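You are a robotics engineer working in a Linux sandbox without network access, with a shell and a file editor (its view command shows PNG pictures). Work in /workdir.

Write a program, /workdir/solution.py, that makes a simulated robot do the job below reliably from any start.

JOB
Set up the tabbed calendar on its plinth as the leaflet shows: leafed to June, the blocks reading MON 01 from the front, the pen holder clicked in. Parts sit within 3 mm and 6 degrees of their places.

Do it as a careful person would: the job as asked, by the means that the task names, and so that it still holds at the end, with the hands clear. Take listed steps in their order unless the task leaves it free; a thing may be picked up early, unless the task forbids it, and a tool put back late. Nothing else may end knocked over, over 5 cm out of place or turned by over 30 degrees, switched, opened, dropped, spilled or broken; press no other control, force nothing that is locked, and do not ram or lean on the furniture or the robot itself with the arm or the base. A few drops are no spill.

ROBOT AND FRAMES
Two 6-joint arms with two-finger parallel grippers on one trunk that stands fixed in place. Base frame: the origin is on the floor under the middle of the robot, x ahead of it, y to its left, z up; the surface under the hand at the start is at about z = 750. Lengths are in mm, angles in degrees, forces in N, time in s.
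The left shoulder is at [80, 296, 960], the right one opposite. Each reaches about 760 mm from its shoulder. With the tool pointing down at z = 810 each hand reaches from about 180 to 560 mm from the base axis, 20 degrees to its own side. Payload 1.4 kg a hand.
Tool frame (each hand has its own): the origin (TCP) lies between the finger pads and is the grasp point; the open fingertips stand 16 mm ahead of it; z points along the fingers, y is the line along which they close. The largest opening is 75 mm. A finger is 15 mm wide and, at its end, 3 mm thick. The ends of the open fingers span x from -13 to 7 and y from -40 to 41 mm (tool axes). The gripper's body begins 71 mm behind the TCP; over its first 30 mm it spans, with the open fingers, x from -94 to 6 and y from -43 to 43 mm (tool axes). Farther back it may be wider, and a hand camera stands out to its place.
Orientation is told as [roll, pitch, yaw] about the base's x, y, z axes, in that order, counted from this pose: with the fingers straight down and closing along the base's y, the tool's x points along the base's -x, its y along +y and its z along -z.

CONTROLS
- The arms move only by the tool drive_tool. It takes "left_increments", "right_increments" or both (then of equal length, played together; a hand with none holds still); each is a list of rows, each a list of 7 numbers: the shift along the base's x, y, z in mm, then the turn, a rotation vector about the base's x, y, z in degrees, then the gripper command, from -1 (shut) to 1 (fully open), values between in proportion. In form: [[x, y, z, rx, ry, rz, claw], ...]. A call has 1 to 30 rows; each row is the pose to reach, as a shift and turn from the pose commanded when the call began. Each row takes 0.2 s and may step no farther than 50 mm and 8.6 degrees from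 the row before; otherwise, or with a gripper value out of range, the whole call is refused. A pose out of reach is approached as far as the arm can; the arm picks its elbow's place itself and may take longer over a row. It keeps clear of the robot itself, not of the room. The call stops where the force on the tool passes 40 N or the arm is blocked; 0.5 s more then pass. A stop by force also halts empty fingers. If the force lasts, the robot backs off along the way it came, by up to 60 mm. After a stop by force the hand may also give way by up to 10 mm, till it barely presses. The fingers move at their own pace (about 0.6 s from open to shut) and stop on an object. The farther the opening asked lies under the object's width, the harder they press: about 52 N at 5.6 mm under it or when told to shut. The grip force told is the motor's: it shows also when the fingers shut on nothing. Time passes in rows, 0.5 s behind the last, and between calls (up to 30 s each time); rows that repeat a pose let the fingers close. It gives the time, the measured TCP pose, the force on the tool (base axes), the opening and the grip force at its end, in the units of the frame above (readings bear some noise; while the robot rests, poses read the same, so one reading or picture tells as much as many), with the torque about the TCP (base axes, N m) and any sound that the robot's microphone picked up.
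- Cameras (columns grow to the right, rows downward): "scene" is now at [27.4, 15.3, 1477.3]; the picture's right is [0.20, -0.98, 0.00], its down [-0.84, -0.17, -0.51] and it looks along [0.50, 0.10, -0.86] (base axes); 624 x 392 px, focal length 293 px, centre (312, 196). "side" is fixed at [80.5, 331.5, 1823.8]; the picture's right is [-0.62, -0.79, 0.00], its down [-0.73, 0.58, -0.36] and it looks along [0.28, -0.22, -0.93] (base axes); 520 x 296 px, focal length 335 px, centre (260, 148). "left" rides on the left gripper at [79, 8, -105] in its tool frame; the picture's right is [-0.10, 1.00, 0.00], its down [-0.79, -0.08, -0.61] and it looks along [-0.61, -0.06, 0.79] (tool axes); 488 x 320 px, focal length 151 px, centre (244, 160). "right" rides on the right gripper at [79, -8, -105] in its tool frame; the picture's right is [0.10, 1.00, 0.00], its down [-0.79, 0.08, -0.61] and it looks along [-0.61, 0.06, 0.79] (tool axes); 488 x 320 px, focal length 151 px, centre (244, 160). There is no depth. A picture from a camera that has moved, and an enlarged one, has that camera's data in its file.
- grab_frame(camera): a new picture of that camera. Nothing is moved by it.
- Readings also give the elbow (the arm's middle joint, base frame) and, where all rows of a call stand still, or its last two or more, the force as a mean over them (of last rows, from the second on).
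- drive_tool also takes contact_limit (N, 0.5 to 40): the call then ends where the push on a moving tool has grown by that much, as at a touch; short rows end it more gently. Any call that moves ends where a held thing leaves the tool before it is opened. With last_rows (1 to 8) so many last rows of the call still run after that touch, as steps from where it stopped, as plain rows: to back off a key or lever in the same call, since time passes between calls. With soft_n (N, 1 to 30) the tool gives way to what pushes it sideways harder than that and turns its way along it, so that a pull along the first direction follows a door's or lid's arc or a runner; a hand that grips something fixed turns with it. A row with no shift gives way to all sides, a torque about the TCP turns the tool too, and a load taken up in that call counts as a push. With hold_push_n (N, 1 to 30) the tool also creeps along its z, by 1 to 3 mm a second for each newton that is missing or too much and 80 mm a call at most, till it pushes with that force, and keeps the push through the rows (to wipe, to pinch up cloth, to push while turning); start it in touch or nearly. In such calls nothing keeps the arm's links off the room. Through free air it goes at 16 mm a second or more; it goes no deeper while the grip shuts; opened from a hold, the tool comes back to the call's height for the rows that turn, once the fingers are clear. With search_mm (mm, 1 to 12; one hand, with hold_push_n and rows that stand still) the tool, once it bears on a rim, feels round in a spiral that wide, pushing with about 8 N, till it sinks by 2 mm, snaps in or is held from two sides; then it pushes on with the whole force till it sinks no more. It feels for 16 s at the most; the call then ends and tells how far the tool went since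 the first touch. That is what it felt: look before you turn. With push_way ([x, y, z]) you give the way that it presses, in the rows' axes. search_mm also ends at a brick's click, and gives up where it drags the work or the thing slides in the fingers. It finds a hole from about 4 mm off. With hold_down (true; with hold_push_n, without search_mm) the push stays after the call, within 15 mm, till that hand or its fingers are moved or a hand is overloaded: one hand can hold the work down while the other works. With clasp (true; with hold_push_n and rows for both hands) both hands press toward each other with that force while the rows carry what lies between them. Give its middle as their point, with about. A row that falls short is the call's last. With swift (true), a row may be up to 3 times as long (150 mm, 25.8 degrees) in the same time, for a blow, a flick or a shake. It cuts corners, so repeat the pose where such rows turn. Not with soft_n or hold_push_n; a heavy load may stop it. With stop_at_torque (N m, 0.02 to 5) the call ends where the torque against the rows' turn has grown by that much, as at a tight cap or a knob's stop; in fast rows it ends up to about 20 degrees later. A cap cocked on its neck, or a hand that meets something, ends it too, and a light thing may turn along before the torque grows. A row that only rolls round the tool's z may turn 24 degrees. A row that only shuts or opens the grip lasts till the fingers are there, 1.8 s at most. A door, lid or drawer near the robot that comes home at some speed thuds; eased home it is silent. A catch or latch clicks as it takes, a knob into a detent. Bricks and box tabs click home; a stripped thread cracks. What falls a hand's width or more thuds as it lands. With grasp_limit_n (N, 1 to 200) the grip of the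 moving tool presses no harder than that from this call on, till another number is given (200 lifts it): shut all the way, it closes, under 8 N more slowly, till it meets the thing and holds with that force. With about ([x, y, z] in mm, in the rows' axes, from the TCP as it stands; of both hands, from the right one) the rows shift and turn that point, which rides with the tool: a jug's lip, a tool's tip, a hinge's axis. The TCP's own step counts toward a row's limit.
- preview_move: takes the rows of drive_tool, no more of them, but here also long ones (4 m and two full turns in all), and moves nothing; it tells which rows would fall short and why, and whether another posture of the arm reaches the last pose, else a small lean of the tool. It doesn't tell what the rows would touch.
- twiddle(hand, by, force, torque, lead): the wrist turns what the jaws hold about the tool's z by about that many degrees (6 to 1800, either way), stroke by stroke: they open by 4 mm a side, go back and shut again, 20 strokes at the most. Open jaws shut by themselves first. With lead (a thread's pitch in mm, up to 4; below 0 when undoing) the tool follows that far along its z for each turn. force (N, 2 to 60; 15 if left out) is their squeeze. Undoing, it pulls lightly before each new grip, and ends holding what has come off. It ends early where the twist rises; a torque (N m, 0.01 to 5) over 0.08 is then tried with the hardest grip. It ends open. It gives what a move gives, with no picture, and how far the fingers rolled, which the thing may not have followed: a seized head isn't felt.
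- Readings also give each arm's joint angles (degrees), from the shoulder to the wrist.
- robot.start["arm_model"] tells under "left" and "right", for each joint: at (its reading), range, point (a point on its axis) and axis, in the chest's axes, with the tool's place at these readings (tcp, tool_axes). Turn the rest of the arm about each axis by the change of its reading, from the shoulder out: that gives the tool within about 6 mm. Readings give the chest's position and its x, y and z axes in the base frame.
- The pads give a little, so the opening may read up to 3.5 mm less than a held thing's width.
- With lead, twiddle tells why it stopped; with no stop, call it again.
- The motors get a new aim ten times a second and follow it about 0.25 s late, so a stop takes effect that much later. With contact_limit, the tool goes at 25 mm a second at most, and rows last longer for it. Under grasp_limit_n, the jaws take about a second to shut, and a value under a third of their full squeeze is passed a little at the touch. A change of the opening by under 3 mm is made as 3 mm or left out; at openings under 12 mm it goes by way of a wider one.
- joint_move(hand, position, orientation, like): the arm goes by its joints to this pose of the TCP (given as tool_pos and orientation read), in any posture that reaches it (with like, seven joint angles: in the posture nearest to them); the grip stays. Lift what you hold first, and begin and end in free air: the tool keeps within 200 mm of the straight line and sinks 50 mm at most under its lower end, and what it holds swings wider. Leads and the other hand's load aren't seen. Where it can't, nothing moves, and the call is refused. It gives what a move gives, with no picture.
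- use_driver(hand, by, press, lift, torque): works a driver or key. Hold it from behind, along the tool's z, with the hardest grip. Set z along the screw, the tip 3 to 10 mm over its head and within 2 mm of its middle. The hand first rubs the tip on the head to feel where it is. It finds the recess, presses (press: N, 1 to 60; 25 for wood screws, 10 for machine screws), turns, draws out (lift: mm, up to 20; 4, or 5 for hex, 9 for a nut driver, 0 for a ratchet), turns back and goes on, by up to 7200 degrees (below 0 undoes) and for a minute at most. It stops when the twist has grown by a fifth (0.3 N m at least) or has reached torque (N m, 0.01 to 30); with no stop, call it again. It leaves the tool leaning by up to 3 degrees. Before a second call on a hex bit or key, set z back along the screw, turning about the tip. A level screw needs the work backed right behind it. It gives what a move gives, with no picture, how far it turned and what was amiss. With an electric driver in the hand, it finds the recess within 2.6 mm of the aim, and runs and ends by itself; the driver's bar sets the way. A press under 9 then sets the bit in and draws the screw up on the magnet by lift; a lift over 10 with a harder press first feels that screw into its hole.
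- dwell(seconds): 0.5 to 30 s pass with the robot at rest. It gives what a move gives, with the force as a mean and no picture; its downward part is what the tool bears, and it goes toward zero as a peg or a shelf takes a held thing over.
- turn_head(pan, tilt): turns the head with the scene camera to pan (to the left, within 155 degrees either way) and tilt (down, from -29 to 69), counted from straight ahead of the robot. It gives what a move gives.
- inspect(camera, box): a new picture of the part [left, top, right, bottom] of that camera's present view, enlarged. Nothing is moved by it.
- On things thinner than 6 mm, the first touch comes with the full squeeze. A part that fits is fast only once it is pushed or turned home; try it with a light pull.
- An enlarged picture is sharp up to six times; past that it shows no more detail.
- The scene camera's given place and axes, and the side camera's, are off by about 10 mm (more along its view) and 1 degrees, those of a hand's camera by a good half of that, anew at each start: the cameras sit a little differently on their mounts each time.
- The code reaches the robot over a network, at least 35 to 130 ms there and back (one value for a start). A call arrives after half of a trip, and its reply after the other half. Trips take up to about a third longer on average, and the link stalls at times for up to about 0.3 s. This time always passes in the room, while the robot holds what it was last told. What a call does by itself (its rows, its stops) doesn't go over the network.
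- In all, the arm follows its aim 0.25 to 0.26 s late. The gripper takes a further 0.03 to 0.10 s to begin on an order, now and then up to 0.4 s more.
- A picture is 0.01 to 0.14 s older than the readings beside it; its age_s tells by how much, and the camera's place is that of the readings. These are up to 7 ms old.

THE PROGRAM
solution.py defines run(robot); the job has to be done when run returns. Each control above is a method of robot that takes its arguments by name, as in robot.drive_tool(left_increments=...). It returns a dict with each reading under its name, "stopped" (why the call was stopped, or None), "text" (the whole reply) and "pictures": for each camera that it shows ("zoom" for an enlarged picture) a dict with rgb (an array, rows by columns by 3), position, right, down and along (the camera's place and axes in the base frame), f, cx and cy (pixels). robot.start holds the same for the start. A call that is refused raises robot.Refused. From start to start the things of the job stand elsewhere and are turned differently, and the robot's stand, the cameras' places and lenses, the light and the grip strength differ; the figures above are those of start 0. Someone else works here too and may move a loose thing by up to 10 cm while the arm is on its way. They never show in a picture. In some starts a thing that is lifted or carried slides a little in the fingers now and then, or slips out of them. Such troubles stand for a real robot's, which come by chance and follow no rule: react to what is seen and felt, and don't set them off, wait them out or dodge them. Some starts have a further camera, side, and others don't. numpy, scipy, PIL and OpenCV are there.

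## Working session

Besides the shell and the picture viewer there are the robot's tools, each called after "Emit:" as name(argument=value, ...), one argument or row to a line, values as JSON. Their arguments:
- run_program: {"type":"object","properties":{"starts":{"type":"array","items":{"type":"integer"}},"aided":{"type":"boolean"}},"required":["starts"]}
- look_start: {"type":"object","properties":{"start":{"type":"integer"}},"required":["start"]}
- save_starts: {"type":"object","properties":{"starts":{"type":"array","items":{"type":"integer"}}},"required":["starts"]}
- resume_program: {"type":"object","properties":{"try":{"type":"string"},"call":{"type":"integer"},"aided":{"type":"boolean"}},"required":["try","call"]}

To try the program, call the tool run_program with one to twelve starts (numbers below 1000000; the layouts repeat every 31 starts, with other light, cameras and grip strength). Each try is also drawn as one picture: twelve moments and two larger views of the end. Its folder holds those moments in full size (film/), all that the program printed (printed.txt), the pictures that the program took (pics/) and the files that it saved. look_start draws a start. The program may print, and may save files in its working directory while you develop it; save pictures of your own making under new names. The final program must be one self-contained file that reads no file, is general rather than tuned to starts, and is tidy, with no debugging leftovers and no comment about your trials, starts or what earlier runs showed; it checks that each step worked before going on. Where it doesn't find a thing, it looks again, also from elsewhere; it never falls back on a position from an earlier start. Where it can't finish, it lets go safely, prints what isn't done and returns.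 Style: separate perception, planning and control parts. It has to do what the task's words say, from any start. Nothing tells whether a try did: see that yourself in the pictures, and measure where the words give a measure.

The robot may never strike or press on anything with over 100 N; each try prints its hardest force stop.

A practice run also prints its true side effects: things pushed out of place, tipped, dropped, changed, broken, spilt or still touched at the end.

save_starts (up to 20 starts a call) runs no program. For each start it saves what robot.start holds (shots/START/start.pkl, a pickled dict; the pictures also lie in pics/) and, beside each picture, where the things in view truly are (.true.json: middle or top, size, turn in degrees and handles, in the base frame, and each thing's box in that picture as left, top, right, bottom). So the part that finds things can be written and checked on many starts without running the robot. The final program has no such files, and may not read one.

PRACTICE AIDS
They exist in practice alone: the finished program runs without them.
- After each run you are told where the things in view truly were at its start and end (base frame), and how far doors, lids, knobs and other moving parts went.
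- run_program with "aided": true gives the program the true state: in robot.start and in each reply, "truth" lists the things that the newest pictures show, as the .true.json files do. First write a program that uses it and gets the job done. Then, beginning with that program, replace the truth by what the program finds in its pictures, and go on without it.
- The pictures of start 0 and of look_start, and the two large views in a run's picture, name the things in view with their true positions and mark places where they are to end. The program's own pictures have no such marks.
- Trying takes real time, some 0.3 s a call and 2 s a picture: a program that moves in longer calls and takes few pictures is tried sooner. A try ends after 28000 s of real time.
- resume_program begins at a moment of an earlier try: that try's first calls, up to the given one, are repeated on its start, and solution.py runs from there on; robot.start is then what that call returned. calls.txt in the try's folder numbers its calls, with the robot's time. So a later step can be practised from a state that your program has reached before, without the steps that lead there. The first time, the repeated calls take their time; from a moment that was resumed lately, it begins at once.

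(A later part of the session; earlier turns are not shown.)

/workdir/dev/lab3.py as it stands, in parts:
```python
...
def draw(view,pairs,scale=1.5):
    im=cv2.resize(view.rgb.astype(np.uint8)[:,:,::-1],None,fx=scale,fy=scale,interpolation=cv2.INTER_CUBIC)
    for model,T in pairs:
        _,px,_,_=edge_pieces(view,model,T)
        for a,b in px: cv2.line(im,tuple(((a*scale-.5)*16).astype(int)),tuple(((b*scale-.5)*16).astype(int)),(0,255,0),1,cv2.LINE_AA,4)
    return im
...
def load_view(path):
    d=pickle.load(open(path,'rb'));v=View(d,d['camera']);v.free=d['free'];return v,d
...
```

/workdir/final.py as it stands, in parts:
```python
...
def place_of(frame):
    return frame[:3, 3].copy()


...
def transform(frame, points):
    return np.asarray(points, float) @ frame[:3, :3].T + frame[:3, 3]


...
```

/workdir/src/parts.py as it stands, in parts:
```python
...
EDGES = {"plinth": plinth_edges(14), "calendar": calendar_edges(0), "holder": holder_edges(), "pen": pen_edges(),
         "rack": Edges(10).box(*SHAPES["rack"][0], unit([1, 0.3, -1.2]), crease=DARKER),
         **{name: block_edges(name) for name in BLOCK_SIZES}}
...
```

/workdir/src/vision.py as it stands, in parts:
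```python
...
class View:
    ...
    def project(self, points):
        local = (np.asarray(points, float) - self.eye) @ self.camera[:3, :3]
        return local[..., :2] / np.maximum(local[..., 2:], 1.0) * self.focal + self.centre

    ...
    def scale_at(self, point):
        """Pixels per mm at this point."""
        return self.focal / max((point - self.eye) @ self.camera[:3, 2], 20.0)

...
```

Emit:
run_program(
  starts=[41,43,45,47],
  aided=true,
)

```text
start 41: the program ran to its end; ended at 791 s after 631 calls; force stops 0; side effects: none; picture: runs/067_start41/film.png
truly, at the start (base frame, mm): calendar plinth middle [466.0, 62.0, 764.0], turned -90.0 degrees; date cube middle [303.0, -261.0, 770.0], turned -145.0 degrees; tabbed calendar middle [433.0, 400.0, 794.0], turned -90.0 degrees; weekday block middle [378.0, -217.0, 770.0], turned -101.0 degrees; date cube middle [401.0, -339.0, 769.0], turned -60.0 degrees; desk pen middle [537.0, -230.0, 827.0], turned -90.0 degrees; pen holder middle [538.0, -172.0, 807.0], turned -90.0 degrees; pen middle [400.0, -605.0, 755.0], turned 5.0 degrees; pen middle [440.0, -560.0, 755.0], turned -10.0 degrees; desk pad middle [438.0, 100.0, 752.0], turned -90.0 degrees; highlighter middle [420.0, -655.0, 759.0], turned -4.0 degrees; back board middle [422.0, 400.0, 792.0], turned to -0.0 degrees (shut 0.0, open 28.0); tabbed january leaf middle [442.0, 398.0, 798.0], turned to -0.0 degrees (shut 0.0, open 329.0); tabbed march leaf middle [443.0, 398.0, 798.0], turned to -0.0 degrees (shut 0.0, open 329.0); tabbed may leaf middle [443.0, 398.0, 797.0], turned to -0.0 degrees (shut 0.0, open 329.0); tabbed july leaf middle [443.0, 398.0, 797.0], turned to -0.0 degrees (shut 0.0, open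 329.0)
truly, at the end (base frame, mm): calendar plinth middle [466.0, 62.0, 764.0], turned -90.0 degrees; date cube middle [403.0, 85.0, 782.0], turned -90.0 degrees; tabbed calendar middle [476.0, 79.0, 855.0], turned -90.0 degrees; weekday block middle [404.0, 141.0, 782.0], turned -90.0 degrees; date cube middle [403.0, 43.0, 782.0], turned -90.0 degrees; desk pen middle [412.0, -74.0, 846.0], turned 34.0 degrees; pen holder middle [413.0, -72.0, 791.0], turned 67.0 degrees; pen middle [400.0, -605.0, 755.0], turned 5.0 degrees; memo block middle [463.0, 400.0, 773.0], turned -90.0 degrees; pen middle [440.0, -560.0, 755.0], turned -10.0 degrees; highlighter middle [420.0, -655.0, 759.0], turned -4.0 degrees; pad of post slips middle [370.0, -800.0, 754.0], turned -86.0 degrees; sticky notes middle [590.0, -630.0, 755.0], turned -78.0 degrees
truly, parts that move: back board turns from 0 (shut) to 28 (open) degrees: -0 at the start, -0 to 28 on the way, 28 at the end; tabbed january leaf turns from 0 (shut) to 329 (open) degrees: -0 at the start, -0 to 330.2 on the way, 329.2 at the end; tabbed march leaf turns from 0 (shut) to 329 (open) degrees: -0 at the start, -0 to 329.3 on the way, 329.2 at the end; tabbed may leaf turns from 0 (shut) to 329 (open) degrees: -0 at the start, -0 to 329.2 on the way, 329.2 at the end; tabbed july leaf turns from 0 (shut) to 329 (open) degrees: -0 at the start, -0 to -0 on the way, -0 at the end; tabbed february leaf turns from 0 (shut) to 329 (open) degrees: -0 at the start, -0 to 329.6 on the way, 329.2 at the end; tabbed april leaf turns from 0 (shut) to 329 (open) degrees: -0 at the start, -0 to 329.2 on the way, 329.2 at the end; tabbed june leaf turns from 0 (shut) to 329 (open) degrees: -0 at the start, -0 to -0 on the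 way, -0 at the end
Trouble: the weekday block slipped from the right hand.
Trouble: the weekday block is not where it was.
Trouble: the weekday block did not sink into its pocket.
Trouble: the white cube slipped from the right hand.
Trouble: the red cube slipped from the right hand.
Trouble: the pen holder slipped from the right hand.
Trouble: the desk pen slipped from the right hand.
Trouble: the desk pen missed its holder.
Trouble: the desk pen missed its holder.
The calendar is set up.

start 43: the program ran to its end; ended at 1019 s after 683 calls; force stops 0; side effects: none; picture: runs/067_start43/film.png
truly, at the start (base frame, mm): calendar plinth middle [409.0, 61.0, 764.0], turned 80.0 degrees; date cube middle [542.0, -315.0, 769.0], turned 128.0 degrees; tabbed calendar middle [377.0, 339.0, 794.0], turned -91.0 degrees; weekday block middle [306.0, -270.0, 770.0], turned -83.0 degrees; date cube middle [252.0, -299.0, 770.0], turned -155.0 degrees; desk pen middle [475.0, -292.0, 827.0], turned -90.0 degrees; pen holder middle [476.0, -234.0, 807.0], turned -91.0 degrees; desk pad middle [379.0, 39.0, 752.0], turned -91.0 degrees; tabbed january leaf middle [386.0, 337.0, 798.0], turned to -0.0 degrees (shut 0.0, open 329.0); tabbed march leaf middle [386.0, 337.0, 798.0], turned to -0.0 degrees (shut 0.0, open 329.0); drilled block middle [476.0, -262.0, 772.0], turned -91.0 degrees; tabbed may leaf middle [386.0, 337.0, 797.0], turned to -0.0 degrees (shut 0.0, open 329.0); back board middle [366.0, 339.0, 792.0], turned to -0.0 degrees (shut 0.0, open 28.0); tabbed july leaf middle [387.0, 337.0, 797.0], turned to -0.0 degrees (shut 0.0, open 329.0); tabbed september leaf middle [387.0, 337.0, 796.0], turned to -0.0 degrees (shut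 0.0, open 329.0); tabbed november leaf middle [387.0, 337.0, 796.0], turned to -0.0 degrees (shut 0.0, open 329.0)
truly, at the end (base frame, mm): calendar plinth middle [404.0, 1.0, 764.0], turned -90.0 degrees; date cube middle [341.0, 24.0, 782.0], turned -90.0 degrees; tabbed calendar middle [416.0, 19.0, 855.0], turned -90.0 degrees; weekday block middle [341.0, 79.0, 782.0], turned -90.0 degrees; date cube middle [341.0, -17.0, 782.0], turned -90.0 degrees; desk pen middle [352.0, -129.0, 846.0], turned 146.0 degrees; pen holder middle [352.0, -133.0, 791.0], turned 171.0 degrees; memo block middle [391.0, 341.0, 773.0], turned -97.0 degrees; pen middle [390.0, -610.0, 755.0], turned -10.0 degrees; pen middle [350.0, -655.0, 755.0], turned 5.0 degrees; highlighter middle [370.0, -705.0, 759.0], turned -4.0 degrees; drilled block middle [473.0, -261.0, 772.0], turned -90.0 degrees; sticky notes middle [540.0, -680.0, 755.0], turned -78.0 degrees; pad of post slips middle [320.0, -850.0, 754.0], turned -86.0 degrees
truly, parts that move: tabbed january leaf turns from 0 (shut) to 329 (open) degrees: -0 at the start, -0 to 329.5 on the way, 329.2 at the end; tabbed march leaf turns from 0 (shut) to 329 (open) degrees: -0 at the start, -0 to 329.4 on the way, 329.2 at the end; tabbed may leaf turns from 0 (shut) to 329 (open) degrees: -0 at the start, -0 to 329.2 on the way, 329.2 at the end; back board turns from 0 (shut) to 28 (open) degrees: -0 at the start, -0 to 28 on the way, 28 at the end; tabbed july leaf turns from 0 (shut) to 329 (open) degrees: -0 at the start, -0 to -0 on the way, -0 at the end; tabbed september leaf turns from 0 (shut) to 329 (open) degrees: -0 at the start, -0 to -0 on the way, -0 at the end; tabbed november leaf turns from 0 (shut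) to 329 (open) degrees: -0 at the start, -0 to -0 on the way, -0 at the end; tabbed february leaf turns from 0 (shut) to 329 (open) degrees: -0 at the start, -0 to 329.5 on the way, 329.2 at the end
Trouble: the weekday block is not where it was.
Trouble: the weekday block slipped from the right hand.
Trouble: the white cube is nowhere to be seen.
Trouble: the white cube is nowhere to be seen.
Trouble: the white cube slipped from the right hand.
Trouble: the red cube slipped from the right hand.
Trouble: the pen holder slipped from the right hand.
Trouble: the desk pen slipped from the right hand.
The calendar is set up.

start 45: the program ran to its end; ended at 1051 s after 716 calls; force stops 0; side effects: none; picture: runs/067_start45/film.png
truly, at the start (base frame, mm): calendar plinth middle [512.0, 116.0, 764.0], turned -90.0 degrees; date cube middle [352.0, 155.0, 770.0], turned 13.0 degrees; tabbed calendar middle [482.0, 454.0, 794.0], turned -90.0 degrees; weekday block middle [412.0, -156.0, 770.0], turned -82.0 degrees; date cube middle [362.0, -175.0, 770.0], turned 99.0 degrees; desk pen middle [581.0, -177.0, 827.0], turned -90.0 degrees; pen holder middle [582.0, -119.0, 807.0], turned -90.0 degrees; desk pad middle [484.0, 154.0, 752.0], turned -90.0 degrees; pen middle [450.0, -555.0, 755.0], turned 5.0 degrees; pen middle [490.0, -510.0, 755.0], turned -10.0 degrees; highlighter middle [470.0, -605.0, 759.0], turned -4.0 degrees; back board middle [471.0, 454.0, 792.0], turned to -0.0 degrees (shut 0.0, open 28.0); tabbed january leaf middle [491.0, 452.0, 798.0], turned to -0.0 degrees (shut 0.0, open 329.0); tabbed march leaf middle [491.0, 452.0, 798.0], turned to -0.0 degrees (shut 0.0, open 329.0); tabbed may leaf middle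 [492.0, 452.0, 797.0], turned to -0.0 degrees (shut 0.0, open 329.0); tabbed july leaf middle [492.0, 452.0, 797.0], turned to -0.0 degrees (shut 0.0, open 329.0)
truly, at the end (base frame, mm): calendar plinth middle [511.0, 116.0, 764.0], turned -90.0 degrees; date cube middle [450.0, 139.0, 782.0], turned -90.0 degrees; tabbed calendar middle [523.0, 132.0, 855.0], turned -91.0 degrees; weekday block middle [449.0, 197.0, 782.0], turned -90.0 degrees; date cube middle [449.0, 99.0, 782.0], turned -90.0 degrees; desk pen middle [581.0, -177.0, 827.0], turned -90.0 degrees; pen holder middle [490.0, -100.0, 766.0], turned 169.0 degrees; pen middle [450.0, -555.0, 755.0], turned 5.0 degrees; memo block middle [511.0, 453.0, 773.0], turned -91.0 degrees; pen middle [490.0, -510.0, 755.0], turned -10.0 degrees; highlighter middle [470.0, -605.0, 759.0], turned -4.0 degrees; pad of post slips middle [420.0, -750.0, 754.0], turned -86.0 degrees
truly, parts that move: back board turns from 0 (shut) to 28 (open) degrees: -0 at the start, -0 to 28 on the way, 28 at the end; tabbed january leaf turns from 0 (shut) to 329 (open) degrees: -0 at the start, -0 to 329.9 on the way, 329.2 at the end; tabbed march leaf turns from 0 (shut) to 329 (open) degrees: -0 at the start, -0 to 329.6 on the way, 329.2 at the end; tabbed may leaf turns from 0 (shut) to 329 (open) degrees: -0 at the start, -0 to 329.2 on the way, 329.2 at the end; tabbed july leaf turns from 0 (shut) to 329 (open) degrees: -0 at the start, -0 to -0 on the way, -0 at the end; tabbed february leaf turns from 0 (shut) to 329 (open) degrees: -0 at the start, -0 to 329.9 on the way, 329.2 at the end; tabbed april leaf turns from 0 (shut) to 329 (open) degrees: -0 at the start, -0 to 329.6 on the way, 329.2 at the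 end; tabbed june leaf turns from 0 (shut) to 329 (open) degrees: -0 at the start, -0 to -0 on the way, -0 at the end
Trouble: the weekday block slipped from the left hand.
Trouble: the white cube slipped from the right hand.
Trouble: the red cube slipped from the right hand.
Trouble: the red cube is not where it was.
Trouble: the pen holder slipped from the right hand.
Trouble: the pen holder is nowhere to be seen.
Trouble: the pen holder is nowhere to be seen.
Trouble: the pen holder is nowhere to be seen.
Trouble: the pen holder is nowhere to be seen.
Trouble: the pen holder is nowhere to be seen.
Trouble: the pen holder is nowhere to be seen.
Trouble: the pen holder is nowhere to be seen.
Not done: seating the pen holder; seating the desk pen.

start 47: the program ran to its end; ended at 904 s after 622 calls; force stops 0; side effects: none; picture: runs/067_start47/film.png
truly, at the start (base frame, mm): calendar plinth middle [427.0, 100.0, 764.0], turned -89.0 degrees; date cube middle [299.0, 111.0, 770.0], turned -149.0 degrees; tabbed calendar middle [383.0, 400.0, 794.0], turned -90.0 degrees; weekday block middle [337.0, -224.0, 770.0], turned -5.0 degrees; date cube middle [409.0, -206.0, 770.0], turned 158.0 degrees; desk pen middle [487.0, -230.0, 827.0], turned -90.0 degrees; pen holder middle [488.0, -172.0, 807.0], turned -90.0 degrees; desk pad middle [388.0, 100.0, 752.0], turned -90.0 degrees; pen middle [390.0, -560.0, 755.0], turned -10.0 degrees; tabbed january leaf middle [392.0, 398.0, 798.0], turned to -0.0 degrees (shut 0.0, open 329.0); tabbed march leaf middle [393.0, 398.0, 798.0], turned to -0.0 degrees (shut 0.0, open 329.0); tabbed may leaf middle [393.0, 398.0, 797.0], turned to -0.0 degrees (shut 0.0, open 329.0); tabbed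 july leaf middle [393.0, 398.0, 797.0], turned to -0.0 degrees (shut 0.0, open 329.0); tabbed september leaf middle [394.0, 398.0, 796.0], turned to -0.0 degrees (shut 0.0, open 329.0); tabbed november leaf middle [394.0, 398.0, 796.0], turned to -0.0 degrees (shut 0.0, open 329.0); back board middle [372.0, 400.0, 792.0], turned to -0.0 degrees (shut 0.0, open 28.0)
truly, at the end (base frame, mm): calendar plinth middle [427.0, 100.0, 764.0], turned -89.0 degrees; date cube middle [364.0, 123.0, 782.0], turned -90.0 degrees; tabbed calendar middle [438.0, 117.0, 855.0], turned -90.0 degrees; weekday block middle [364.0, 180.0, 782.0], turned -89.0 degrees; date cube middle [365.0, 80.0, 782.0], turned -89.0 degrees; desk pen middle [487.0, -231.0, 827.0], turned -88.0 degrees; pen holder middle [472.0, -104.0, 766.0], turned 168.0 degrees; memo block middle [413.0, 400.0, 773.0], turned -90.0 degrees; pen middle [350.0, -605.0, 755.0], turned 5.0 degrees; pen middle [390.0, -560.0, 755.0], turned -10.0 degrees; highlighter middle [370.0, -655.0, 759.0], turned -4.0 degrees; pad of post slips middle [320.0, -800.0, 754.0], turned -86.0 degrees; sticky notes middle [540.0, -630.0, 755.0], turned -78.0 degrees; tabbed june leaf middle [437.0, 119.0, 865.0], turned to -0.0 degrees (shut 0.0, open 329.0); tabbed august leaf middle [438.0, 119.0, 865.0], turned to -0.0 degrees (shut 0.0, open 329.0); tabbed october leaf middle [439.0, 119.0, 865.0], turned to -0.0 degrees (shut 0.0, open 329.0)
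truly, parts that move: tabbed january leaf turns from 0 (shut) to 329 (open) degrees: -0 at the start, -0 to 329.4 on the way, 329.2 at the end; tabbed march leaf turns from 0 (shut) to 329 (open) degrees: -0 at the start, -0 to 329.4 on the way, 329.2 at the end; tabbed may leaf turns from 0 (shut) to 329 (open) degrees: -0 at the start, -0 to 329.2 on the way, 329.2 at the end; tabbed july leaf turns from 0 (shut) to 329 (open) degrees: -0 at the start, -0 to -0 on the way, -0 at the end; tabbed september leaf turns from 0 (shut) to 329 (open) degrees: -0 at the start, -0 to -0 on the way, -0 at the end; tabbed november leaf turns from 0 (shut) to 329 (open) degrees: -0 at the start, -0 to -0 on the way, -0 at the end; back board turns from 0 (shut) to 28 (open) degrees: -0 at the start, -0 to 28 on the way, 28 at the end; tabbed february leaf turns from 0 (shut) to 329 (open) degrees: -0 at the start, -0 to 329.4 on the way, 329.2 at the end
Trouble: the weekday block slipped from the right hand.
Trouble: the white cube slipped from the left hand.
Trouble: the red cube slipped from the right hand.
Trouble: the pen holder slipped from the right hand.
Trouble: the pen holder is nowhere to be seen.
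Trouble: the pen holder is nowhere to be seen.
Trouble: the pen holder is nowhere to be seen.
Trouble: the pen holder is not where it was.
Trouble: the pen holder is not where it was.
Trouble: the pen holder is nowhere to be seen.
Trouble: the pen holder is nowhere to be seen.
Not done: seating the pen holder; seating the desk pen.
```

```bash
cd /workdir && ./sd 067; tail -qn1 runs/067*/printed.txt
```

```text
== 067_start41
D weekday 219
 at [251 -88 -3] err [-11.6 -12.4 -0.1] tilt 1 0 | move r grip 30 tool 30 to plinth 0
TROUBLE seat_weekday the weekday block is not where it was call 234
 at [244 -38 -3] err [-11.5 -12.7 -0 ] tilt 1 0 | move r grip 30 tool 30 to plinth 0
TROUBLE seat_weekday the weekday block did not sink into its pocket call 268
D white 321
 at [191 -70 -3] err [-10.5 -11.9 -0.1] tilt 2 0 | move r grip 30 tool 32 to plinth 0
D red 387
 at [345 -58 -3] err [-11.4 -13 -0 ] tilt 2 0 | move r grip 0 tool 29 to plinth 0
D holder 451
 at [202 22 10] err [-11.7 -13.5 0.1] tilt 1 0 | move r grip 0 tool 1 to plinth 0
D pen 528
 at [232 -32 -13] err [-11.1 -14.7 -0.1] tilt 90 90 | move r grip -50 tool 40 to plinth 0
TROUBLE seat_pen the desk pen missed its holder call 568
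END cube[-0.3 -0.6 -0.3] 0/0 cale[0.6 -1.3 -0.8] 0/76 bloc[0.6 0.4 -0.3] 0/0 cube[0.7 -0.6 -0.3] 0/0 pen[1.9 -0.6 0. ] 124/2 hold[-0.1 0.4 0. ] 157/1
== 067_start43
 at [271 -100 -3] err [-16.4 1.8 -0.2] tilt 2 0 | move r grip 15 tool 16 to plinth 0
TROUBLE seat_weekday the weekday block is not where it was call 266
D weekday 289
 at [20 -51 14] err [-12.6 1.6 -0.8] tilt 1 0 | move r grip 0 tool 29 to plinth 0
TROUBLE is_seated_white the white cube is nowhere to be seen call 364
D white 426
 at [344 40 -3] err [-18.4 0.3 0.1] tilt 1 0 | move r grip 0 tool 1 to plinth 0
D red 488
 at [238 -112 -3] err [-16.1 2.8 0.2] tilt 1 0 | move r grip 0 tool 1 to plinth 0
D holder 545
 at [159 -42 27] err [-14.4 1 -0.9] tilt 1 0 | move r grip 0 tool 1 to plinth 0
D pen 623
 at [320 -13 -13] err [-18 -0.5 0.1] tilt 90 90 | move r grip 50 tool 40 to plinth 0
END cube[-0.3 -0.6 -0.3] 0/0 cale[-0.4 0.7 -0.8] 0/76 bloc[1.6 -0.6 -0.3] 0/0 cube[-0.3 -0.6 -0.3] 0/0 pen[-4.1 1.4 0. ] -124/4 hold[-0.1 1.4 0. ] -99/2
== 067_start45
D weekday 195
 at [-19 -54 14] err [-0.6 3.2 -1 ] tilt 1 0 | move l grip 0 tool 31 to plinth 0
D white 253
 at [16 -133 -3] err [-1.6 1.8 -0 ] tilt 179 180 | move r grip 0 tool 45 to pad 90
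 at [213 -137 -3] err [-0 1.8 0 ] tilt 89 90 | move r grip 0 tool 44 to pad 0
 at [211 -138 -3] err [-0.1 1.6 -0 ] tilt 1 0 | move r grip 0 tool 44 to plinth 0
D red 367
 at [293 -142 -3] err [-0 2.4 0.2] tilt 2 0 | move r grip 0 tool 2 to pad 0
TROUBLE seat_red the red cube is not where it was call 380
 at [213 -153 -3] err [-0.5 2.1 -0 ] tilt 0 0 | move r grip 0 tool 0 to pad 0
 at [211 -139 -3] err [0.2 2.1 -0 ] tilt 0 0 | move l grip -15 tool 15 to plinth 0
D holder 472
TROUBLE is_seated_holder the pen holder is nowhere to be seen call 511
END cube[-0.3 1.4 -0.3] 0/0 cale[1.6 0.7 -0.8] -1/76 bloc[-1.4 0.4 -0.3] 0/0 cube[-1.3 0.4 -0.3] 0/0
== 067_start47
D weekday 186
 at [31 -127 -3] err [2.2 6.2 0 ] tilt 5 0 | move r grip 30 tool 26 to plinth 0
D white 252
 at [-21 -71 14] err [4.5 5.9 -1 ] tilt 0 0 | move r grip 30 tool 30 to plinth 0
D red 318
 at [87 -55 14] err [3.9 5.5 -1 ] tilt 0 0 | move l grip 15 tool 15 to plinth 0
D holder 382
TROUBLE is_seated_holder the pen holder is nowhere to be seen call 425
 at [202 36 -7] err [-5 7.4 0.4] tilt 93 94 | move r grip -90 tool 3 to pad 94
TROUBLE seat_holder the pen holder is not where it was call 513
 at [200 36 -7] err [-4.4 9.2 0 ] tilt 94 94 | move r grip 60 tool 34 to pad 0
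TROUBLE seat_holder the pen holder is not where it was call 533
TROUBLE is_seated_holder the pen holder is nowhere to be seen call 579
END cube[-1.4 -0.2 -0.3] -1/0 cale[0.8 -0. -0.8] -1/76 bloc[-1.5 0.8 -0.3] 0/0 cube[0.6 0.1 -0.3] 0/0
The calendar is set up.
The calendar is set up.
Not done: seating the pen holder; seating the desk pen.
Not done: seating the pen holder; seating the desk pen.
```

```bash
cd /workdir && awk '/DROPPED holder/{p=1} p' runs/067_start45/log.txt | cut -c1-110 | head -24; awk '/DROPPED holder/{p=1} p' runs/067_start47/log.txt | cut -c1-110 | head -18; grep -B3 'TROUBLE seat_holder the pen holder is not' runs/067_start47/log.txt | cut -c1-110; sed -n '/^def tube/,$p' src/parts.py | head -5; grep -n "holder" src/parts.py | tail -5
```

```text
## DROPPED holder 4 9 call 472
## TROUBLE seat_holder the pen holder slipped from the right hand call 472 t 653.6 [35.9, 0.0]
 [170] sight_large_plinth 0.66 52 [ 0.   0.  -0.1 -0.   0.   0. ] sp [0.2 0.1 0.2]
 [171] sight_large_rack 0.96 48 [-0.   0.2 -0.1 -0.  -0.  -0. ] sp [0.2 0.1 0.3]
 [172] sight_socketed_holder 0.07 4 [-0.2 -0.2 -0.1 -0.1 -0.2  0. ] sp [0.6 0.5 0.6]
 [173] sight_large_plinth 0.66 52 [-0.  -0.  -0.1 -0.   0.   0. ] sp [0.2 0.1 0.2]
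 [174] sight_socketed_holder 0.05 4 [-0.1 -0.  -0.   0.9 -0.4 -0. ] sp [0.4 0.4 0.5]
 [175] changes [[452.0, 187.0], [469.0, 142.0]]
 [176] <genexpr>_holder 0.53 20 [ 0.9  0.5  0.  -0.1  0.  -0.1] sp [0.5 0.2 0.6]
 [177] <genexpr>_holder 0.4 13 [ 0.5 -0.3  0.   0.  -0.1  0.7] sp [0.4 0.3 0.6]
 [178] <genexpr>_holder 0.44 19 [0.1 0.7 0.  0.2 0.  0.3] sp [0.5 0.3 0.6]
 [179] <genexpr>_holder 0.44 16 [-1.2  3.3 -0.  -0.2 -0.2  3. ] sp [0.4 0.3 0.6]
 [180] <genexpr>_holder 0.39 27 [ 2.1  0.7  0.   1.1 -1.7 -0.3] sp [0.4 0.2 0.6]
 [181] <genexpr>_holder 0.39 27 [ 2.1  0.7  0.   1.1 -1.7 -0.3] sp [0.4 0.2 0.6]
 [182] <genexpr>_holder 0.41 16 [ 1.5 -5.   0.   0.8 -0.5  0.1] sp [0.4 0.3 0.6]
 [183] <genexpr>_holder 0.41 16 [ 1.5 -5.   0.   0.8 -0.5  0.1] sp [0.4 0.3 0.6]
 [184] <genexpr>_holder 0.26 11 [ 0.6  0.3  0.  -0.  -0.  -1.6] sp [0.5 0.3 0.6]
 [185] <genexpr>_holder 0.35 13 [-1.3  4.4 -0.   0.1  0.2  7.1] sp [0.5 0.6 0.6]
 [186] <genexpr>_holder 0.52 24 [ 0.1  0.3 -0.  -0.1 -0.   1.2] sp [0.6 0.2 0.6]
 [187] <genexpr>_holder 0.59 27 [ 0.7 -0.1  0.   0.1 -0.  -0.6] sp [0.6 0.2 0.6]
 [188] <genexpr>_holder 0.28 17 [-0.   1.2  0.   0.3  0.3  0.1] sp [0.6 0.6 0.6]
 [189] <genexpr>_holder 0.28 17 [-0.   1.2  0.   0.3  0.3  0.1] sp [0.6 0.6 0.6]
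 [190] <genexpr>_holder 0.26 8 [ 0.2 -2.3  0.  -0.  -0.2 -0. ] sp [0.6 0.4 0.6]
 [191] <genexpr>_holder 0.26 8 [ 0.2 -2.3  0.  -0.  -0.2 -0. ] sp [0.6 0.4 0.6]
## DROPPED holder 3 9 call 382
## TROUBLE seat_holder the pen holder slipped from the right hand call 382 t 515.4 [36.0, 0.0]
 [151] sight_large_plinth 0.66 51 [-0.   0.  -0.1 -0.   0.   0. ] sp [0.1 0.1 0.3]
 [152] sight_large_rack 0.97 52 [-1.5 -0.7 -0.1  0.  -0.   1.6] sp [0.2 0.1 0.3]
 [153] sight_socketed_holder 0.16 12 [-0.3 -0.3 -0.   0.2  0.1  0. ] sp [0.5 0.5 0.6]
 [154] sight_large_plinth 0.68 53 [ 0.   0.  -0.1 -0.  -0.   0. ] sp [0.1 0.1 0.3]
 [155] sight_socketed_holder 0.13 8 [-0.1  0.2 -0.  -2.1 -0.2 -0. ] sp [0.4 0.4 0.5]
 [156] changes [[423.0, 149.0], [499.0, 121.0], [463.0, 145.0]]
 [157] <genexpr>_holder 0.46 15 [ 2.2 -2.1  0.   0.  -0.1 -1. ] sp [0.4 0.3 0.6]
 [158] <genexpr>_holder 0.49 19 [ 2.2 -5.3  0.  -0.4  0.6 -2.3] sp [0.4 0.3 0.6]
 [159] <genexpr>_holder 0.54 20 [-1.  -0.5  0.  -0.1 -0.2  0.6] sp [0.5 0.2 0.6]
 [160] <genexpr>_holder 0.51 21 [-0.6  3.  -0.   0.1  0.1 -1.4] sp [0.4 0.2 0.6]
 [161] <genexpr>_holder 0.41 28 [-0.3 -1.  -0.  -0.8 -0.1  1.2] sp [0.5 0.3 0.6]
 [162] <genexpr>_holder 0.41 28 [-0.3 -1.  -0.  -0.8 -0.1  1.2] sp [0.5 0.3 0.6]
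 [163] <genexpr>_holder 0.4 14 [ 0.8  1.   0.  -0.9 -0.1  0.1] sp [0.4 0.3 0.6]
 [164] <genexpr>_holder 0.4 14 [ 0.8  1.   0.  -0.9 -0.1  0.1] sp [0.4 0.3 0.6]
 [165] <genexpr>_holder 0.44 6 [ 0.6 -0.5  0.   0.  -0.1 -0.3] sp [0.5 0.8 0.6]
 [166] <genexpr>_holder 0.3 6 [-0.8 -1.7  0.   0.  -0.  -0.2] sp [0.5 0.6 0.6]
## move holder r grip -90 tool 3 to pad 94
 [297] <genexpr>_holder 0.42 15 [  0.   -4.6 -12.9   2.5   1.1  -0.8] sp [0.7 1.  2.9]
 [298] <genexpr>_holder 0.3 11 [ 3.9  2.  -1.8 -0.7 -1.3 -1.8] sp [0.8 0.9 3.6]
## TROUBLE seat_holder the pen holder is not where it was call 513 t 748.6 [36.0, 30.9]
--
## move holder r grip 60 tool 34 to pad 0
 [316] <genexpr>_holder 0.21 8 [ 0.8 -0.5 -0.5 -2.3 -0.7 -0. ] sp [1.7 2.8 1.3]
 [317] <genexpr>_holder 0.27 12 [ 0.4  1.3 -1.1 -0.2 -0.1 -2.3] sp [1.2 2.4 1.4]
## TROUBLE seat_holder the pen holder is not where it was call 533 t 773.3 [36.0, 30.9]
56:           ("holder", "plinth"): (SEATS["holder"], 10, (0.5, 0.5, 0.5, 3, 3, 0.1)),
62:           "holder": [pose(ry(94), [-28, 0, 13]), pose(ry(-94), [28, 0, 13]), np.eye(4), pose(ry(180), 56 * Z)],
268:def holder_edges():
306:EDGES = {"plinth": plinth_edges(14), "calendar": calendar_edges(0), "holder": holder_edges(), "pen": pen_edges(),
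310:PLINTH_WITH_HOLDER = plinth_edges(7).add(EDGES["holder"], SEATS["holder"])
```

```bash
cd /workdir && sed -n '/^class Edges/,/^class Patch/p' src/vision.py
```

```text
class Edges:
    """The edges of a part, in its own frame, cut into short straight pieces.

    A piece shows while the camera lies ahead of both of its two facings. It is looked for as
    a rise of its tint (a colour mix) in the direction of its side, or as any change of colour
    if its tint is PLAIN.
    """

    def __init__(self, piece=10.0):
        self.piece = piece
        self.table = np.zeros((0, 6, 3))
        self.prints = None

    @property
    def ends(self):
        return self.table[:, :2]

    @property
    def middle(self):
        return (self.ends.min((0, 1)) + self.ends.max((0, 1))) / 2

    def line(self, a, b, facings, side, tint, trim=0.8):
        a, b = np.array(a, float), np.array(b, float)
        along = unit(b - a)
        count = max(1, round(length(b - a) / self.piece + 0.01))
        knots = np.linspace(a + trim * along, b - trim * along, count + 1)
        rest = np.tile(np.array([*unit(facings), side, tint], float), (count, 1, 1))
        self.table = np.r_[self.table, np.concatenate([knots[:-1, None], knots[1:, None], rest], 1)]
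        return self

    def rim(self, points, normal, inward, tint, trim=0.8):
        """The border of a flat face with this normal."""
            self.line(a, b, (normal, normal), inward, tint, trim)
        return self

    def box(self, low, high, tint, crease=PLAIN):
        """A box, whose outline has this tint; crease is that of a side as against the top."""
        bounds = np.array([low, high], float)
        for axis in range(3):
            i, j = sorted({0, 1, 2} - {axis})
            for side_i, side_j in itertools.product((0, 1), repeat=2):
                ends = bounds.copy()
                ends[:, i], ends[:, j] = bounds[side_i, i], bounds[side_j, j]
                first, second = np.eye(3)[[i, j]] * [[2 * side_i - 1], [2 * side_j - 1]]
                self.line(*ends, (first, -second), -second, tint)
                self.line(*ends, (-first, second), -first, tint)
                self.line(*ends, (first, second), -second, crease if j == 2 else PLAIN)
        return self

    def ring(self, height, radius, tint, facing=Z, side=-X, count=16):
        """A circle round the z axis; facing and side are given where it crosses the x axis."""
        half = radius * np.tan(np.pi / count)
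        for k in range(count):
            rotation = rz(360 * k / count)
            a, b = (rotation @ [radius * np.cos(np.pi / count) ** 0.3, y, height] for y in (-half, half))
            self.line(a, b, [rotation @ facing] * 2, rotation @ side, tint, trim=0)
        return self

    def tube(self, low, high, radius, tint, taper=0.0):
        """The outline of a cylinder round the z axis, or of a cone whose radius shrinks by taper on the way up."""
        outward = np.array([high - low, 0, taper])
        for angle, way in itertools.product(range(0, 360, 15), (12, -12)):
            a, b = rz(angle) @ [radius, 0, low], rz(angle) @ [radius - taper, 0, high]
            self.line(a, b, (rz(angle + way) @ outward, -rz(angle - way) @ outward), -rz(angle) @ X, tint)
        return self

    def add(self, other, frame):
        table = other.table.copy()
        table[:, :5] = table[:, :5] @ frame[:3, :3].T
        table[:, :2] += frame[:3, 3]
        self.table = np.r_[self.table, table]
        return self

    def above(self, frame, height):
        """The pieces that lie above this height when the part has this pose."""
        edges = Edges(self.piece)
        edges.table = self.table[transform(frame, self.ends.mean(1))[:, 2] > height]
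        return edges

    def seen_from(self, eye):
        """The ends, sides and tints of the pieces that show from this place."""
        facing = (self.table[:, 2:4] * unit(eye - self.ends.mean(1))[:, None]).sum(-1)
        shown = self.table[facing.min(1) > 0]
        return shown[:, :2], shown[:, 4], shown[:, 5]


def edge_pieces(view, model, frame):
    """Where the model's visible pieces lie: ends in space and in the picture, normals, tints."""
    ends, sides, tints = model.seen_from(transform(inverse(frame), view.eye))
    ends, sides = transform(frame, ends), sides @ frame[:3, :3].T
    pixels = view.project(ends)
    along = pixels[:, 1] - pixels[:, 0]
    normals = unit(along[:, ::-1] * [1, -1])
    toward = view.project(ends.mean(1) + sides) - view.project(ends.mean(1))
    normals *= np.where((normals * toward).sum(-1) < 0, -1, 1)[:, None]
    keep = view.shows(pixels).all(1) & (np.linalg.norm(along, axis=-1) > 1.5)
    return ends[keep], pixels[keep], normals[keep], tints[keep]


def edge_strength(rise, level, tints):
    """How much like the wanted edge each colour step is, for its brightness."""
    tinted = np.abs(tints).sum(-1) > 0
    strength = np.where(tinted, np.maximum((rise * tints).sum(-1), 0), np.linalg.norm(rise, axis=-1))
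    return strength, strength / (level + 25)


def find_edges(view, model, frame, reach):
    """For each visible piece, the edge found within reach (mm) to its sides.

    Gives the pieces' middles, the pixels found, the edges' normals and their clearness (0 to 1).
    """
    ends, pixels, normals, tints = edge_pieces(view, model, frame)
    middles = ends.mean(1)
    if not len(ends):
        return middles, pixels[:, 0], normals, np.zeros(0)
    depth = np.maximum((middles - view.eye) @ view.camera[:3, 2], 20)
    span = np.clip(reach * view.focal / depth, 2.0, 70.0)
    steps = np.arange(-int(span.max()) - 3, int(span.max()) + 3.1, 0.5)
    share = np.linspace(0.08, 0.92, 6)[None, :, None]
    base = pixels[:, :1] * (1 - share) + pixels[:, 1:] * share
    probes = base[:, :, None] + steps[:, None] * normals[:, None, None]
    profile = view.read(view.smooth, probes).mean(1)
    rise = profile[:, 4:] - profile[:, :-4]
    steps = steps[2:-2]
    strength, contrast = edge_strength(rise, profile[:, 2:-2].mean(-1), tints[:, None])
    peaks = np.zeros_like(strength, bool)
    peaks[:, 1:-1] = (strength[:, 1:-1] >= strength[:, :-2]) & (strength[:, 1:-1] > strength[:, 2:])
    peaks &= (np.abs(steps) <= span[:, None]) & view.shows(probes[:, 2, 2:-2])
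    clear = contrast / (contrast + 0.15) * peaks
    best = np.clip((clear * np.exp(-0.7 * (steps / span[:, None]) ** 2)).argmax(1), 1, len(steps) - 2)
    rows = np.arange(len(best))
    before, at, after = (strength[rows, best + k] for k in (-1, 0, 1))
    fraction = np.clip(0.5 * (after - before) / np.maximum(2 * at - before - after, 1e-6), -0.5, 0.5)
    found = view.project(middles) + (steps[best] + 0.5 * fraction)[:, None] * normals
    return middles, found, normals, np.clip((clear[rows, best] - 0.15) / 0.4, 0, 1)


def flat_pictures(view, squares, half):
    """The squares (frames, z outward) as seen from straight above, a pixel to a mm."""
    grid = np.arange(-half - 0.25, half + 0.3, 0.5)
    flat = np.stack(np.meshgrid(grid, grid), -1)
    points = np.einsum("nij,yxj->nyxi", squares[:, :3, :2], flat) + squares[:, None, None, :3, 3]
    fine = view.colours(points)
    return [cv2.GaussianBlur(cv2.resize(each, None, fx=0.5, fy=0.5, interpolation=cv2.INTER_AREA), (0, 0), 0.6)
            for each in fine]


def peak_of(scores):
    """The place of the highest score, counted from the middle, or None if it lies on the border."""
    row, column = np.unravel_index(scores.argmax(), scores.shape)
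    if not (0 < row < len(scores) - 1 and 0 < column < len(scores) - 1):
        return None
    lines = np.array([scores[row, column - 1:column + 2], scores[row - 1:row + 2, column]])
    fraction = 0.5 * (lines @ [-1, 0, 1]) / np.maximum(lines @ [-1, 2, -1], 1e-6)
    return np.array([column, row]) + fraction - (len(scores) - 1) / 2


class Prints:
    """Small pictures of what is printed on a part, each with its square's frame in the part's frame."""

    HALF = 9

    def __init__(self, squares, patterns):
        self.squares, self.patterns = np.array(squares), patterns

    def __getitem__(self, span):
        return Prints(self.squares[span], self.patterns[span])

    def matches(self, view, frame, reach):
        """For each square in view: its number, the pixel where it was found, its likeness, and how squarely it shows."""
        squares = frame @ self.squares
        corners = np.array([transform(square, box_corners([-self.HALF, -self.HALF, 0], [self.HALF, self.HALF, 0]))
                            for square in squares])
        facing = (unit(view.eye - squares[:, :3, 3]) * squares[:, :3, 2]).sum(-1)
        shown = np.flatnonzero((facing > 0.1) & view.shows(view.project(corners)).all(1))
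        for k, picture in zip(shown, flat_pictures(view, squares[shown], self.HALF + int(reach) + 2)):
            scores = cv2.matchTemplate(picture, self.patterns[k], cv2.TM_CCOEFF_NORMED)
            peak = peak_of(scores)
            place = transform(squares[k], [0, 0, 0] if peak is None else [*peak, 0])
            yield k, view.project(place), 0.0 if peak is None else float(scores.max()), facing[k]


def find_prints(view, prints, frame, reach):
    """As find_edges, with each square as two edges: one across the picture, one down it."""
    found = list(prints.matches(view, frame, reach)) * 2
    middles = transform(frame, prints.squares[[each[0] for each in found], :3, 3])
    likeness = np.array([each[2] for each in found])
    return (middles, np.array([each[1] for each in found]).reshape(-1, 2),
            np.repeat(np.eye(2), len(found) // 2, 0), np.clip((likeness - 0.45) / 0.3, 0, 1))


class Fit:
    """A fitted pose, the share and the number of pieces that lie on edges, and its spread."""

    def __init__(self, frame, support, count, spread):
        self.frame, self.support, self.count, self.spread = frame, support, count, spread


def fit_pose(sources, guess, doubt, reaches, start):
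    """Moves a part from its guessed pose onto what is found of it. A source is a view and a model.

    doubt tells how far the guess may be off: three shifts and three turns, in the outer axes.
    """
    prior = np.diag(1 / np.square(np.asarray(doubt, float)))
    frame = start
    normal, support, count = prior, 0.0, 0
    for reach in reaches:
        found = [(find_prints if isinstance(model, Prints) else find_edges)(view, model, frame, reach)
                 for view, model in sources]
        local = [transform(inverse(frame), each[0]) for each in found]
        for _ in range(4):
            normal, pull, near = prior.copy(), prior @ difference(guess, frame), []
            for (view, _), points, (_, pixels, normals, clear) in zip(sources, local, found):
                points = transform(frame, points)
                depth = np.maximum((points - view.eye) @ view.camera[:3, 2], 20)
                at = view.project(points)
                lean = -((at - view.centre) * normals).sum(-1, keepdims=True) / view.focal
                slope = np.c_[normals, lean] @ view.camera[:3, :3].T * (view.focal / depth)[:, None]
                slope = np.c_[slope, np.radians(np.cross(points - frame[:3, 3], slope))]
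                miss = ((pixels - at) * normals).sum(-1)
                noise = np.hypot(0.5, 0.15 * view.focal / depth)
                width = np.maximum(noise, 0.3 * reach * view.focal / depth)
                weight = clear / (1 + (miss / width) ** 2) ** 2 / noise ** 2
                normal += slope.T @ (slope * weight[:, None])
                pull += slope.T @ (miss * weight)
                near.append((np.abs(miss) < 1.6 * noise) * np.minimum(2 * clear, 1))
            frame = nudged(frame, np.linalg.solve(normal, pull))
        near = np.concatenate(near)
        support, count = (float(near.mean()) if len(near) else 0.0), int(near.sum())
    return Fit(frame, support, count, np.sqrt(np.diag(np.linalg.inv(normal))))


def rank_poses(view, model, frames, blur):
    """A score for each of many similar poses: how well the model's edges lie on edges there."""
    frames = np.asarray(frames)
    ends, sides, tints = model.seen_from(transform(inverse(frames[0]), view.eye))
    if not len(ends):
        return np.zeros(len(frames))
    sigma = float(np.clip(blur * view.scale_at(transform(frames[0], ends.mean((0, 1)))), 0.7, 25))
    image = cv2.GaussianBlur(view.rgb, (0, 0), sigma)
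    middles = ends.mean(1)
    points = np.concatenate([middles, middles + unit(ends[:, 1] - ends[:, 0]), middles + sides])
    pixels = view.project(points @ frames[:, :3, :3].transpose(0, 2, 1) + frames[:, None, :3, 3])
    centres, ahead, aside = np.split(pixels, 3, axis=1)
    normals = unit((ahead - centres)[..., ::-1] * [1, -1])
    normals *= np.sign((normals * (aside - centres)).sum(-1, keepdims=True))
    inner, outer = (view.read(image, centres + side * 1.3 * sigma * normals) for side in (1, -1))
    _, contrast = edge_strength(inner - outer, (inner + outer).mean(-1) / 2, tints)
    return np.where(view.shows(centres), contrast / (contrast + 0.2), 0.15).mean(1)


def search_pose(view, model, guess, doubt, size, seed):
    """Narrows a cloud of poses round the guess down on those that suit the picture best."""
    chance = np.random.default_rng(seed)
    doubt = np.asarray(doubt, float)
    mean, spread = np.zeros(6), np.eye(6)
    lever = np.repeat([1.0, np.radians(size)], 3) * doubt
    for _ in range(8):
        draws = chance.multivariate_normal(mean, spread, 300)
        draws[0] = mean
        frames = np.tile(guess, (len(draws), 1, 1))
        frames[:, :3, :3] = turn(draws[:, 3:] * doubt[3:]) @ guess[:3, :3]
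        frames[:, :3, 3] += draws[:, :3] * doubt[:3]
        across = np.linalg.eigvalsh(spread * np.outer(lever, lever))[-2]
        blur = np.clip(0.4 * np.sqrt(across), 0.02 * size, 0.08 * size + 1)
        scores = rank_poses(view, model, frames, blur) - 0.001 * (draws ** 2).sum(1)
        best = draws[np.argsort(-scores)[:20]]
        mean, spread = best[:10].mean(0), 0.85 * np.cov(best.T) + 0.15 * spread
    return nudged(guess, mean * doubt)


def sweep_poses(view, model, guess, reach, yaws):
    """For each of these turns about the vertical, the best pose within reach (mm) of the guess; the best first."""
    steps = np.linspace(-reach, reach, 11)
    ranked = []
    for yaw in yaws:
        turned = turned_about(guess, rz(yaw), transform(guess, model.middle))
        frames = [shifted(turned, [x, y, 0]) for x in steps for y in steps]
        scores = rank_poses(view, model, frames, 0.11 * reach)
        ranked.append((scores.max(), frames[scores.argmax()]))
    return [frame for _, frame in sorted(ranked, key=lambda each: -each[0])]


def locate(view, model, guess, doubt, enough=0.7):
    """The model's pose in one picture; searches widely if the nearest fit is not good enough."""
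    def worth(fit):
        return fit.count * fit.support - 0.5 * np.square(difference(fit.frame, guess) / doubt).sum()

    def refined(start):
        if model.prints is None:
            return max((fit_pose([(view, model)], guess, doubt, reaches, start) for reaches in ((4, 2.5, 1.5, 1), (1.5, 1.5, 1))), key=worth)
        start = fit_pose([(view, model.prints)], guess, doubt, (18, 12, 6, 3), start).frame
        return fit_pose([(view, model), (view, model.prints)], guess, doubt, (2, 1.5, 1), start)

    best = refined(guess)
    for seed in range(4):
        if best.support >= enough + 0.1 * (seed == 0):
            break
        best = max(best, refined(search_pose(view, model, guess, doubt, length(model.ends.std((0, 1))), seed)), key=worth)
    return best


def changed_places(view, before):
    """The middles of the patches in which a view differs from an earlier one of the same kind, the largest first."""
    ratio = np.log((view.smooth + 15) / (before.smooth + 15))
    change = np.abs(cv2.GaussianBlur(ratio - np.median(ratio, (0, 1)), (0, 0), 1.0)).max(-1)
    changed = cv2.morphologyEx(np.uint8(change > 0.2) * before.free, cv2.MORPH_CLOSE, np.ones((9, 9)))
    _, _, stats, middles = cv2.connectedComponentsWithStats(changed)
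    areas = stats[1:, cv2.CC_STAT_AREA]
    return [middles[k + 1] + 0.5 for k in np.argsort(-areas) if areas[k] > 20]


def tones_of(colours, white):
    """Redness, blueness and brightness, as logarithms and as against this white."""
    logs = np.log((colours + 1) / white)
    return np.stack([logs[..., 0] - logs[..., 1], logs[..., 2] - logs[..., 1], logs.mean(-1)], -1)


class Patch:
```

```bash
cd /workdir && sed -n 268,292p src/parts.py; cat > /tmp/v.py <<'E'
from lab3 import *
import glob
ims=[]
for r,n in (('067_start45',176),('067_start45',187),('067_start47',159),('067_start47',297),('067_start47',316),('067_start47',317)):
    v,d=load_view(glob.glob(f'runs/{r}/view_{n:03d}.pkl')[0]);c=v.project(transform(d['frame'],[0,0,28]));s=v.scale_at(place_of(d['frame']))*50
    col=[]
    for pairs in ([],[(EDGES['holder'],d['frame'])]):
        im=draw(v,pairs,3);col.append(cv2.resize(cv2.getRectSubPix(im,(int(6*s),int(6*s)),tuple(3*c)),(250,250)))
    ims.append(np.vstack(col))
cv2.imwrite('/tmp/a.png',np.hstack(ims))
E
./py /tmp/v.py
```

```text
def holder_edges():
    """The tube with its mouth and bore, and the collar with the bevel above it."""
    edges = Edges(8).tube(17, 54, 9.2, PLAIN).ring(55.4, 9.2, PLAIN).ring(53.2, 5.7, DARKER, facing=Z - 0.5 * X, count=12)
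    for height, radius, upward in ((16, 9.2, 0.1), (14.1, 12.1, 0.3), (10.2, 12.1, -0.1)):
        edges.ring(height, radius, PLAIN, facing=X + upward * Z)
    return edges


def pen_edges():
    """The dark barrel, with its golden point and band."""
    edges = Edges(10).tube(12, 59, 4.8, DARKER).tube(66, 126, 5, DARKER).ring(134, 3.3, DARKER, facing=Z - X, count=8)
    for height, radius, side in ((10.5, 4.7, -Z), (60, 5.1, Z), (65, 5.1, -Z)):
        edges.ring(height, radius, GOLD_TINT, facing=X, side=side, count=12)
    return edges.add(Edges(5).tube(-3.3, 10.5, 0.7, chroma(GOLD_TINT), taper=-3.9), np.eye(4))


# Tool frame. The outline of the finger on the +y side, with y counted from its pad.
FINGER_INNER = np.array([[-10.3, 0.8, 13.8], [-18.0, 0.8, 5.8], [-24.5, 0.8, -3.2],
                         [-31.6, 0.8, -15.2], [-39.3, 0.8, -27.2], [-43.0, 0.8, -33.2]])
FINGER_OUTER = np.array([[4.4, 2.5, 14.8], [4.4, 4.0, 6.8], [4.3, 5.9, -3.2], [4.6, 7.5, -13.2],
                         [4.9, 11.5, -23.2], [4.8, 15.8, -33.2], [4.7, 20.1, -43.2]])
FINGER_HULL = np.array([[5, 0, 16], [-11, 0, 16], [5, 3, 16], [5, 8, -13], [5, 28, -60],
                        [5, 0, -60], [-25, 0, -3], [-60, 0, -58], [-60, 28, -60]], float)
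FINGERTIP = np.array([-3.0, 0, 16])
```

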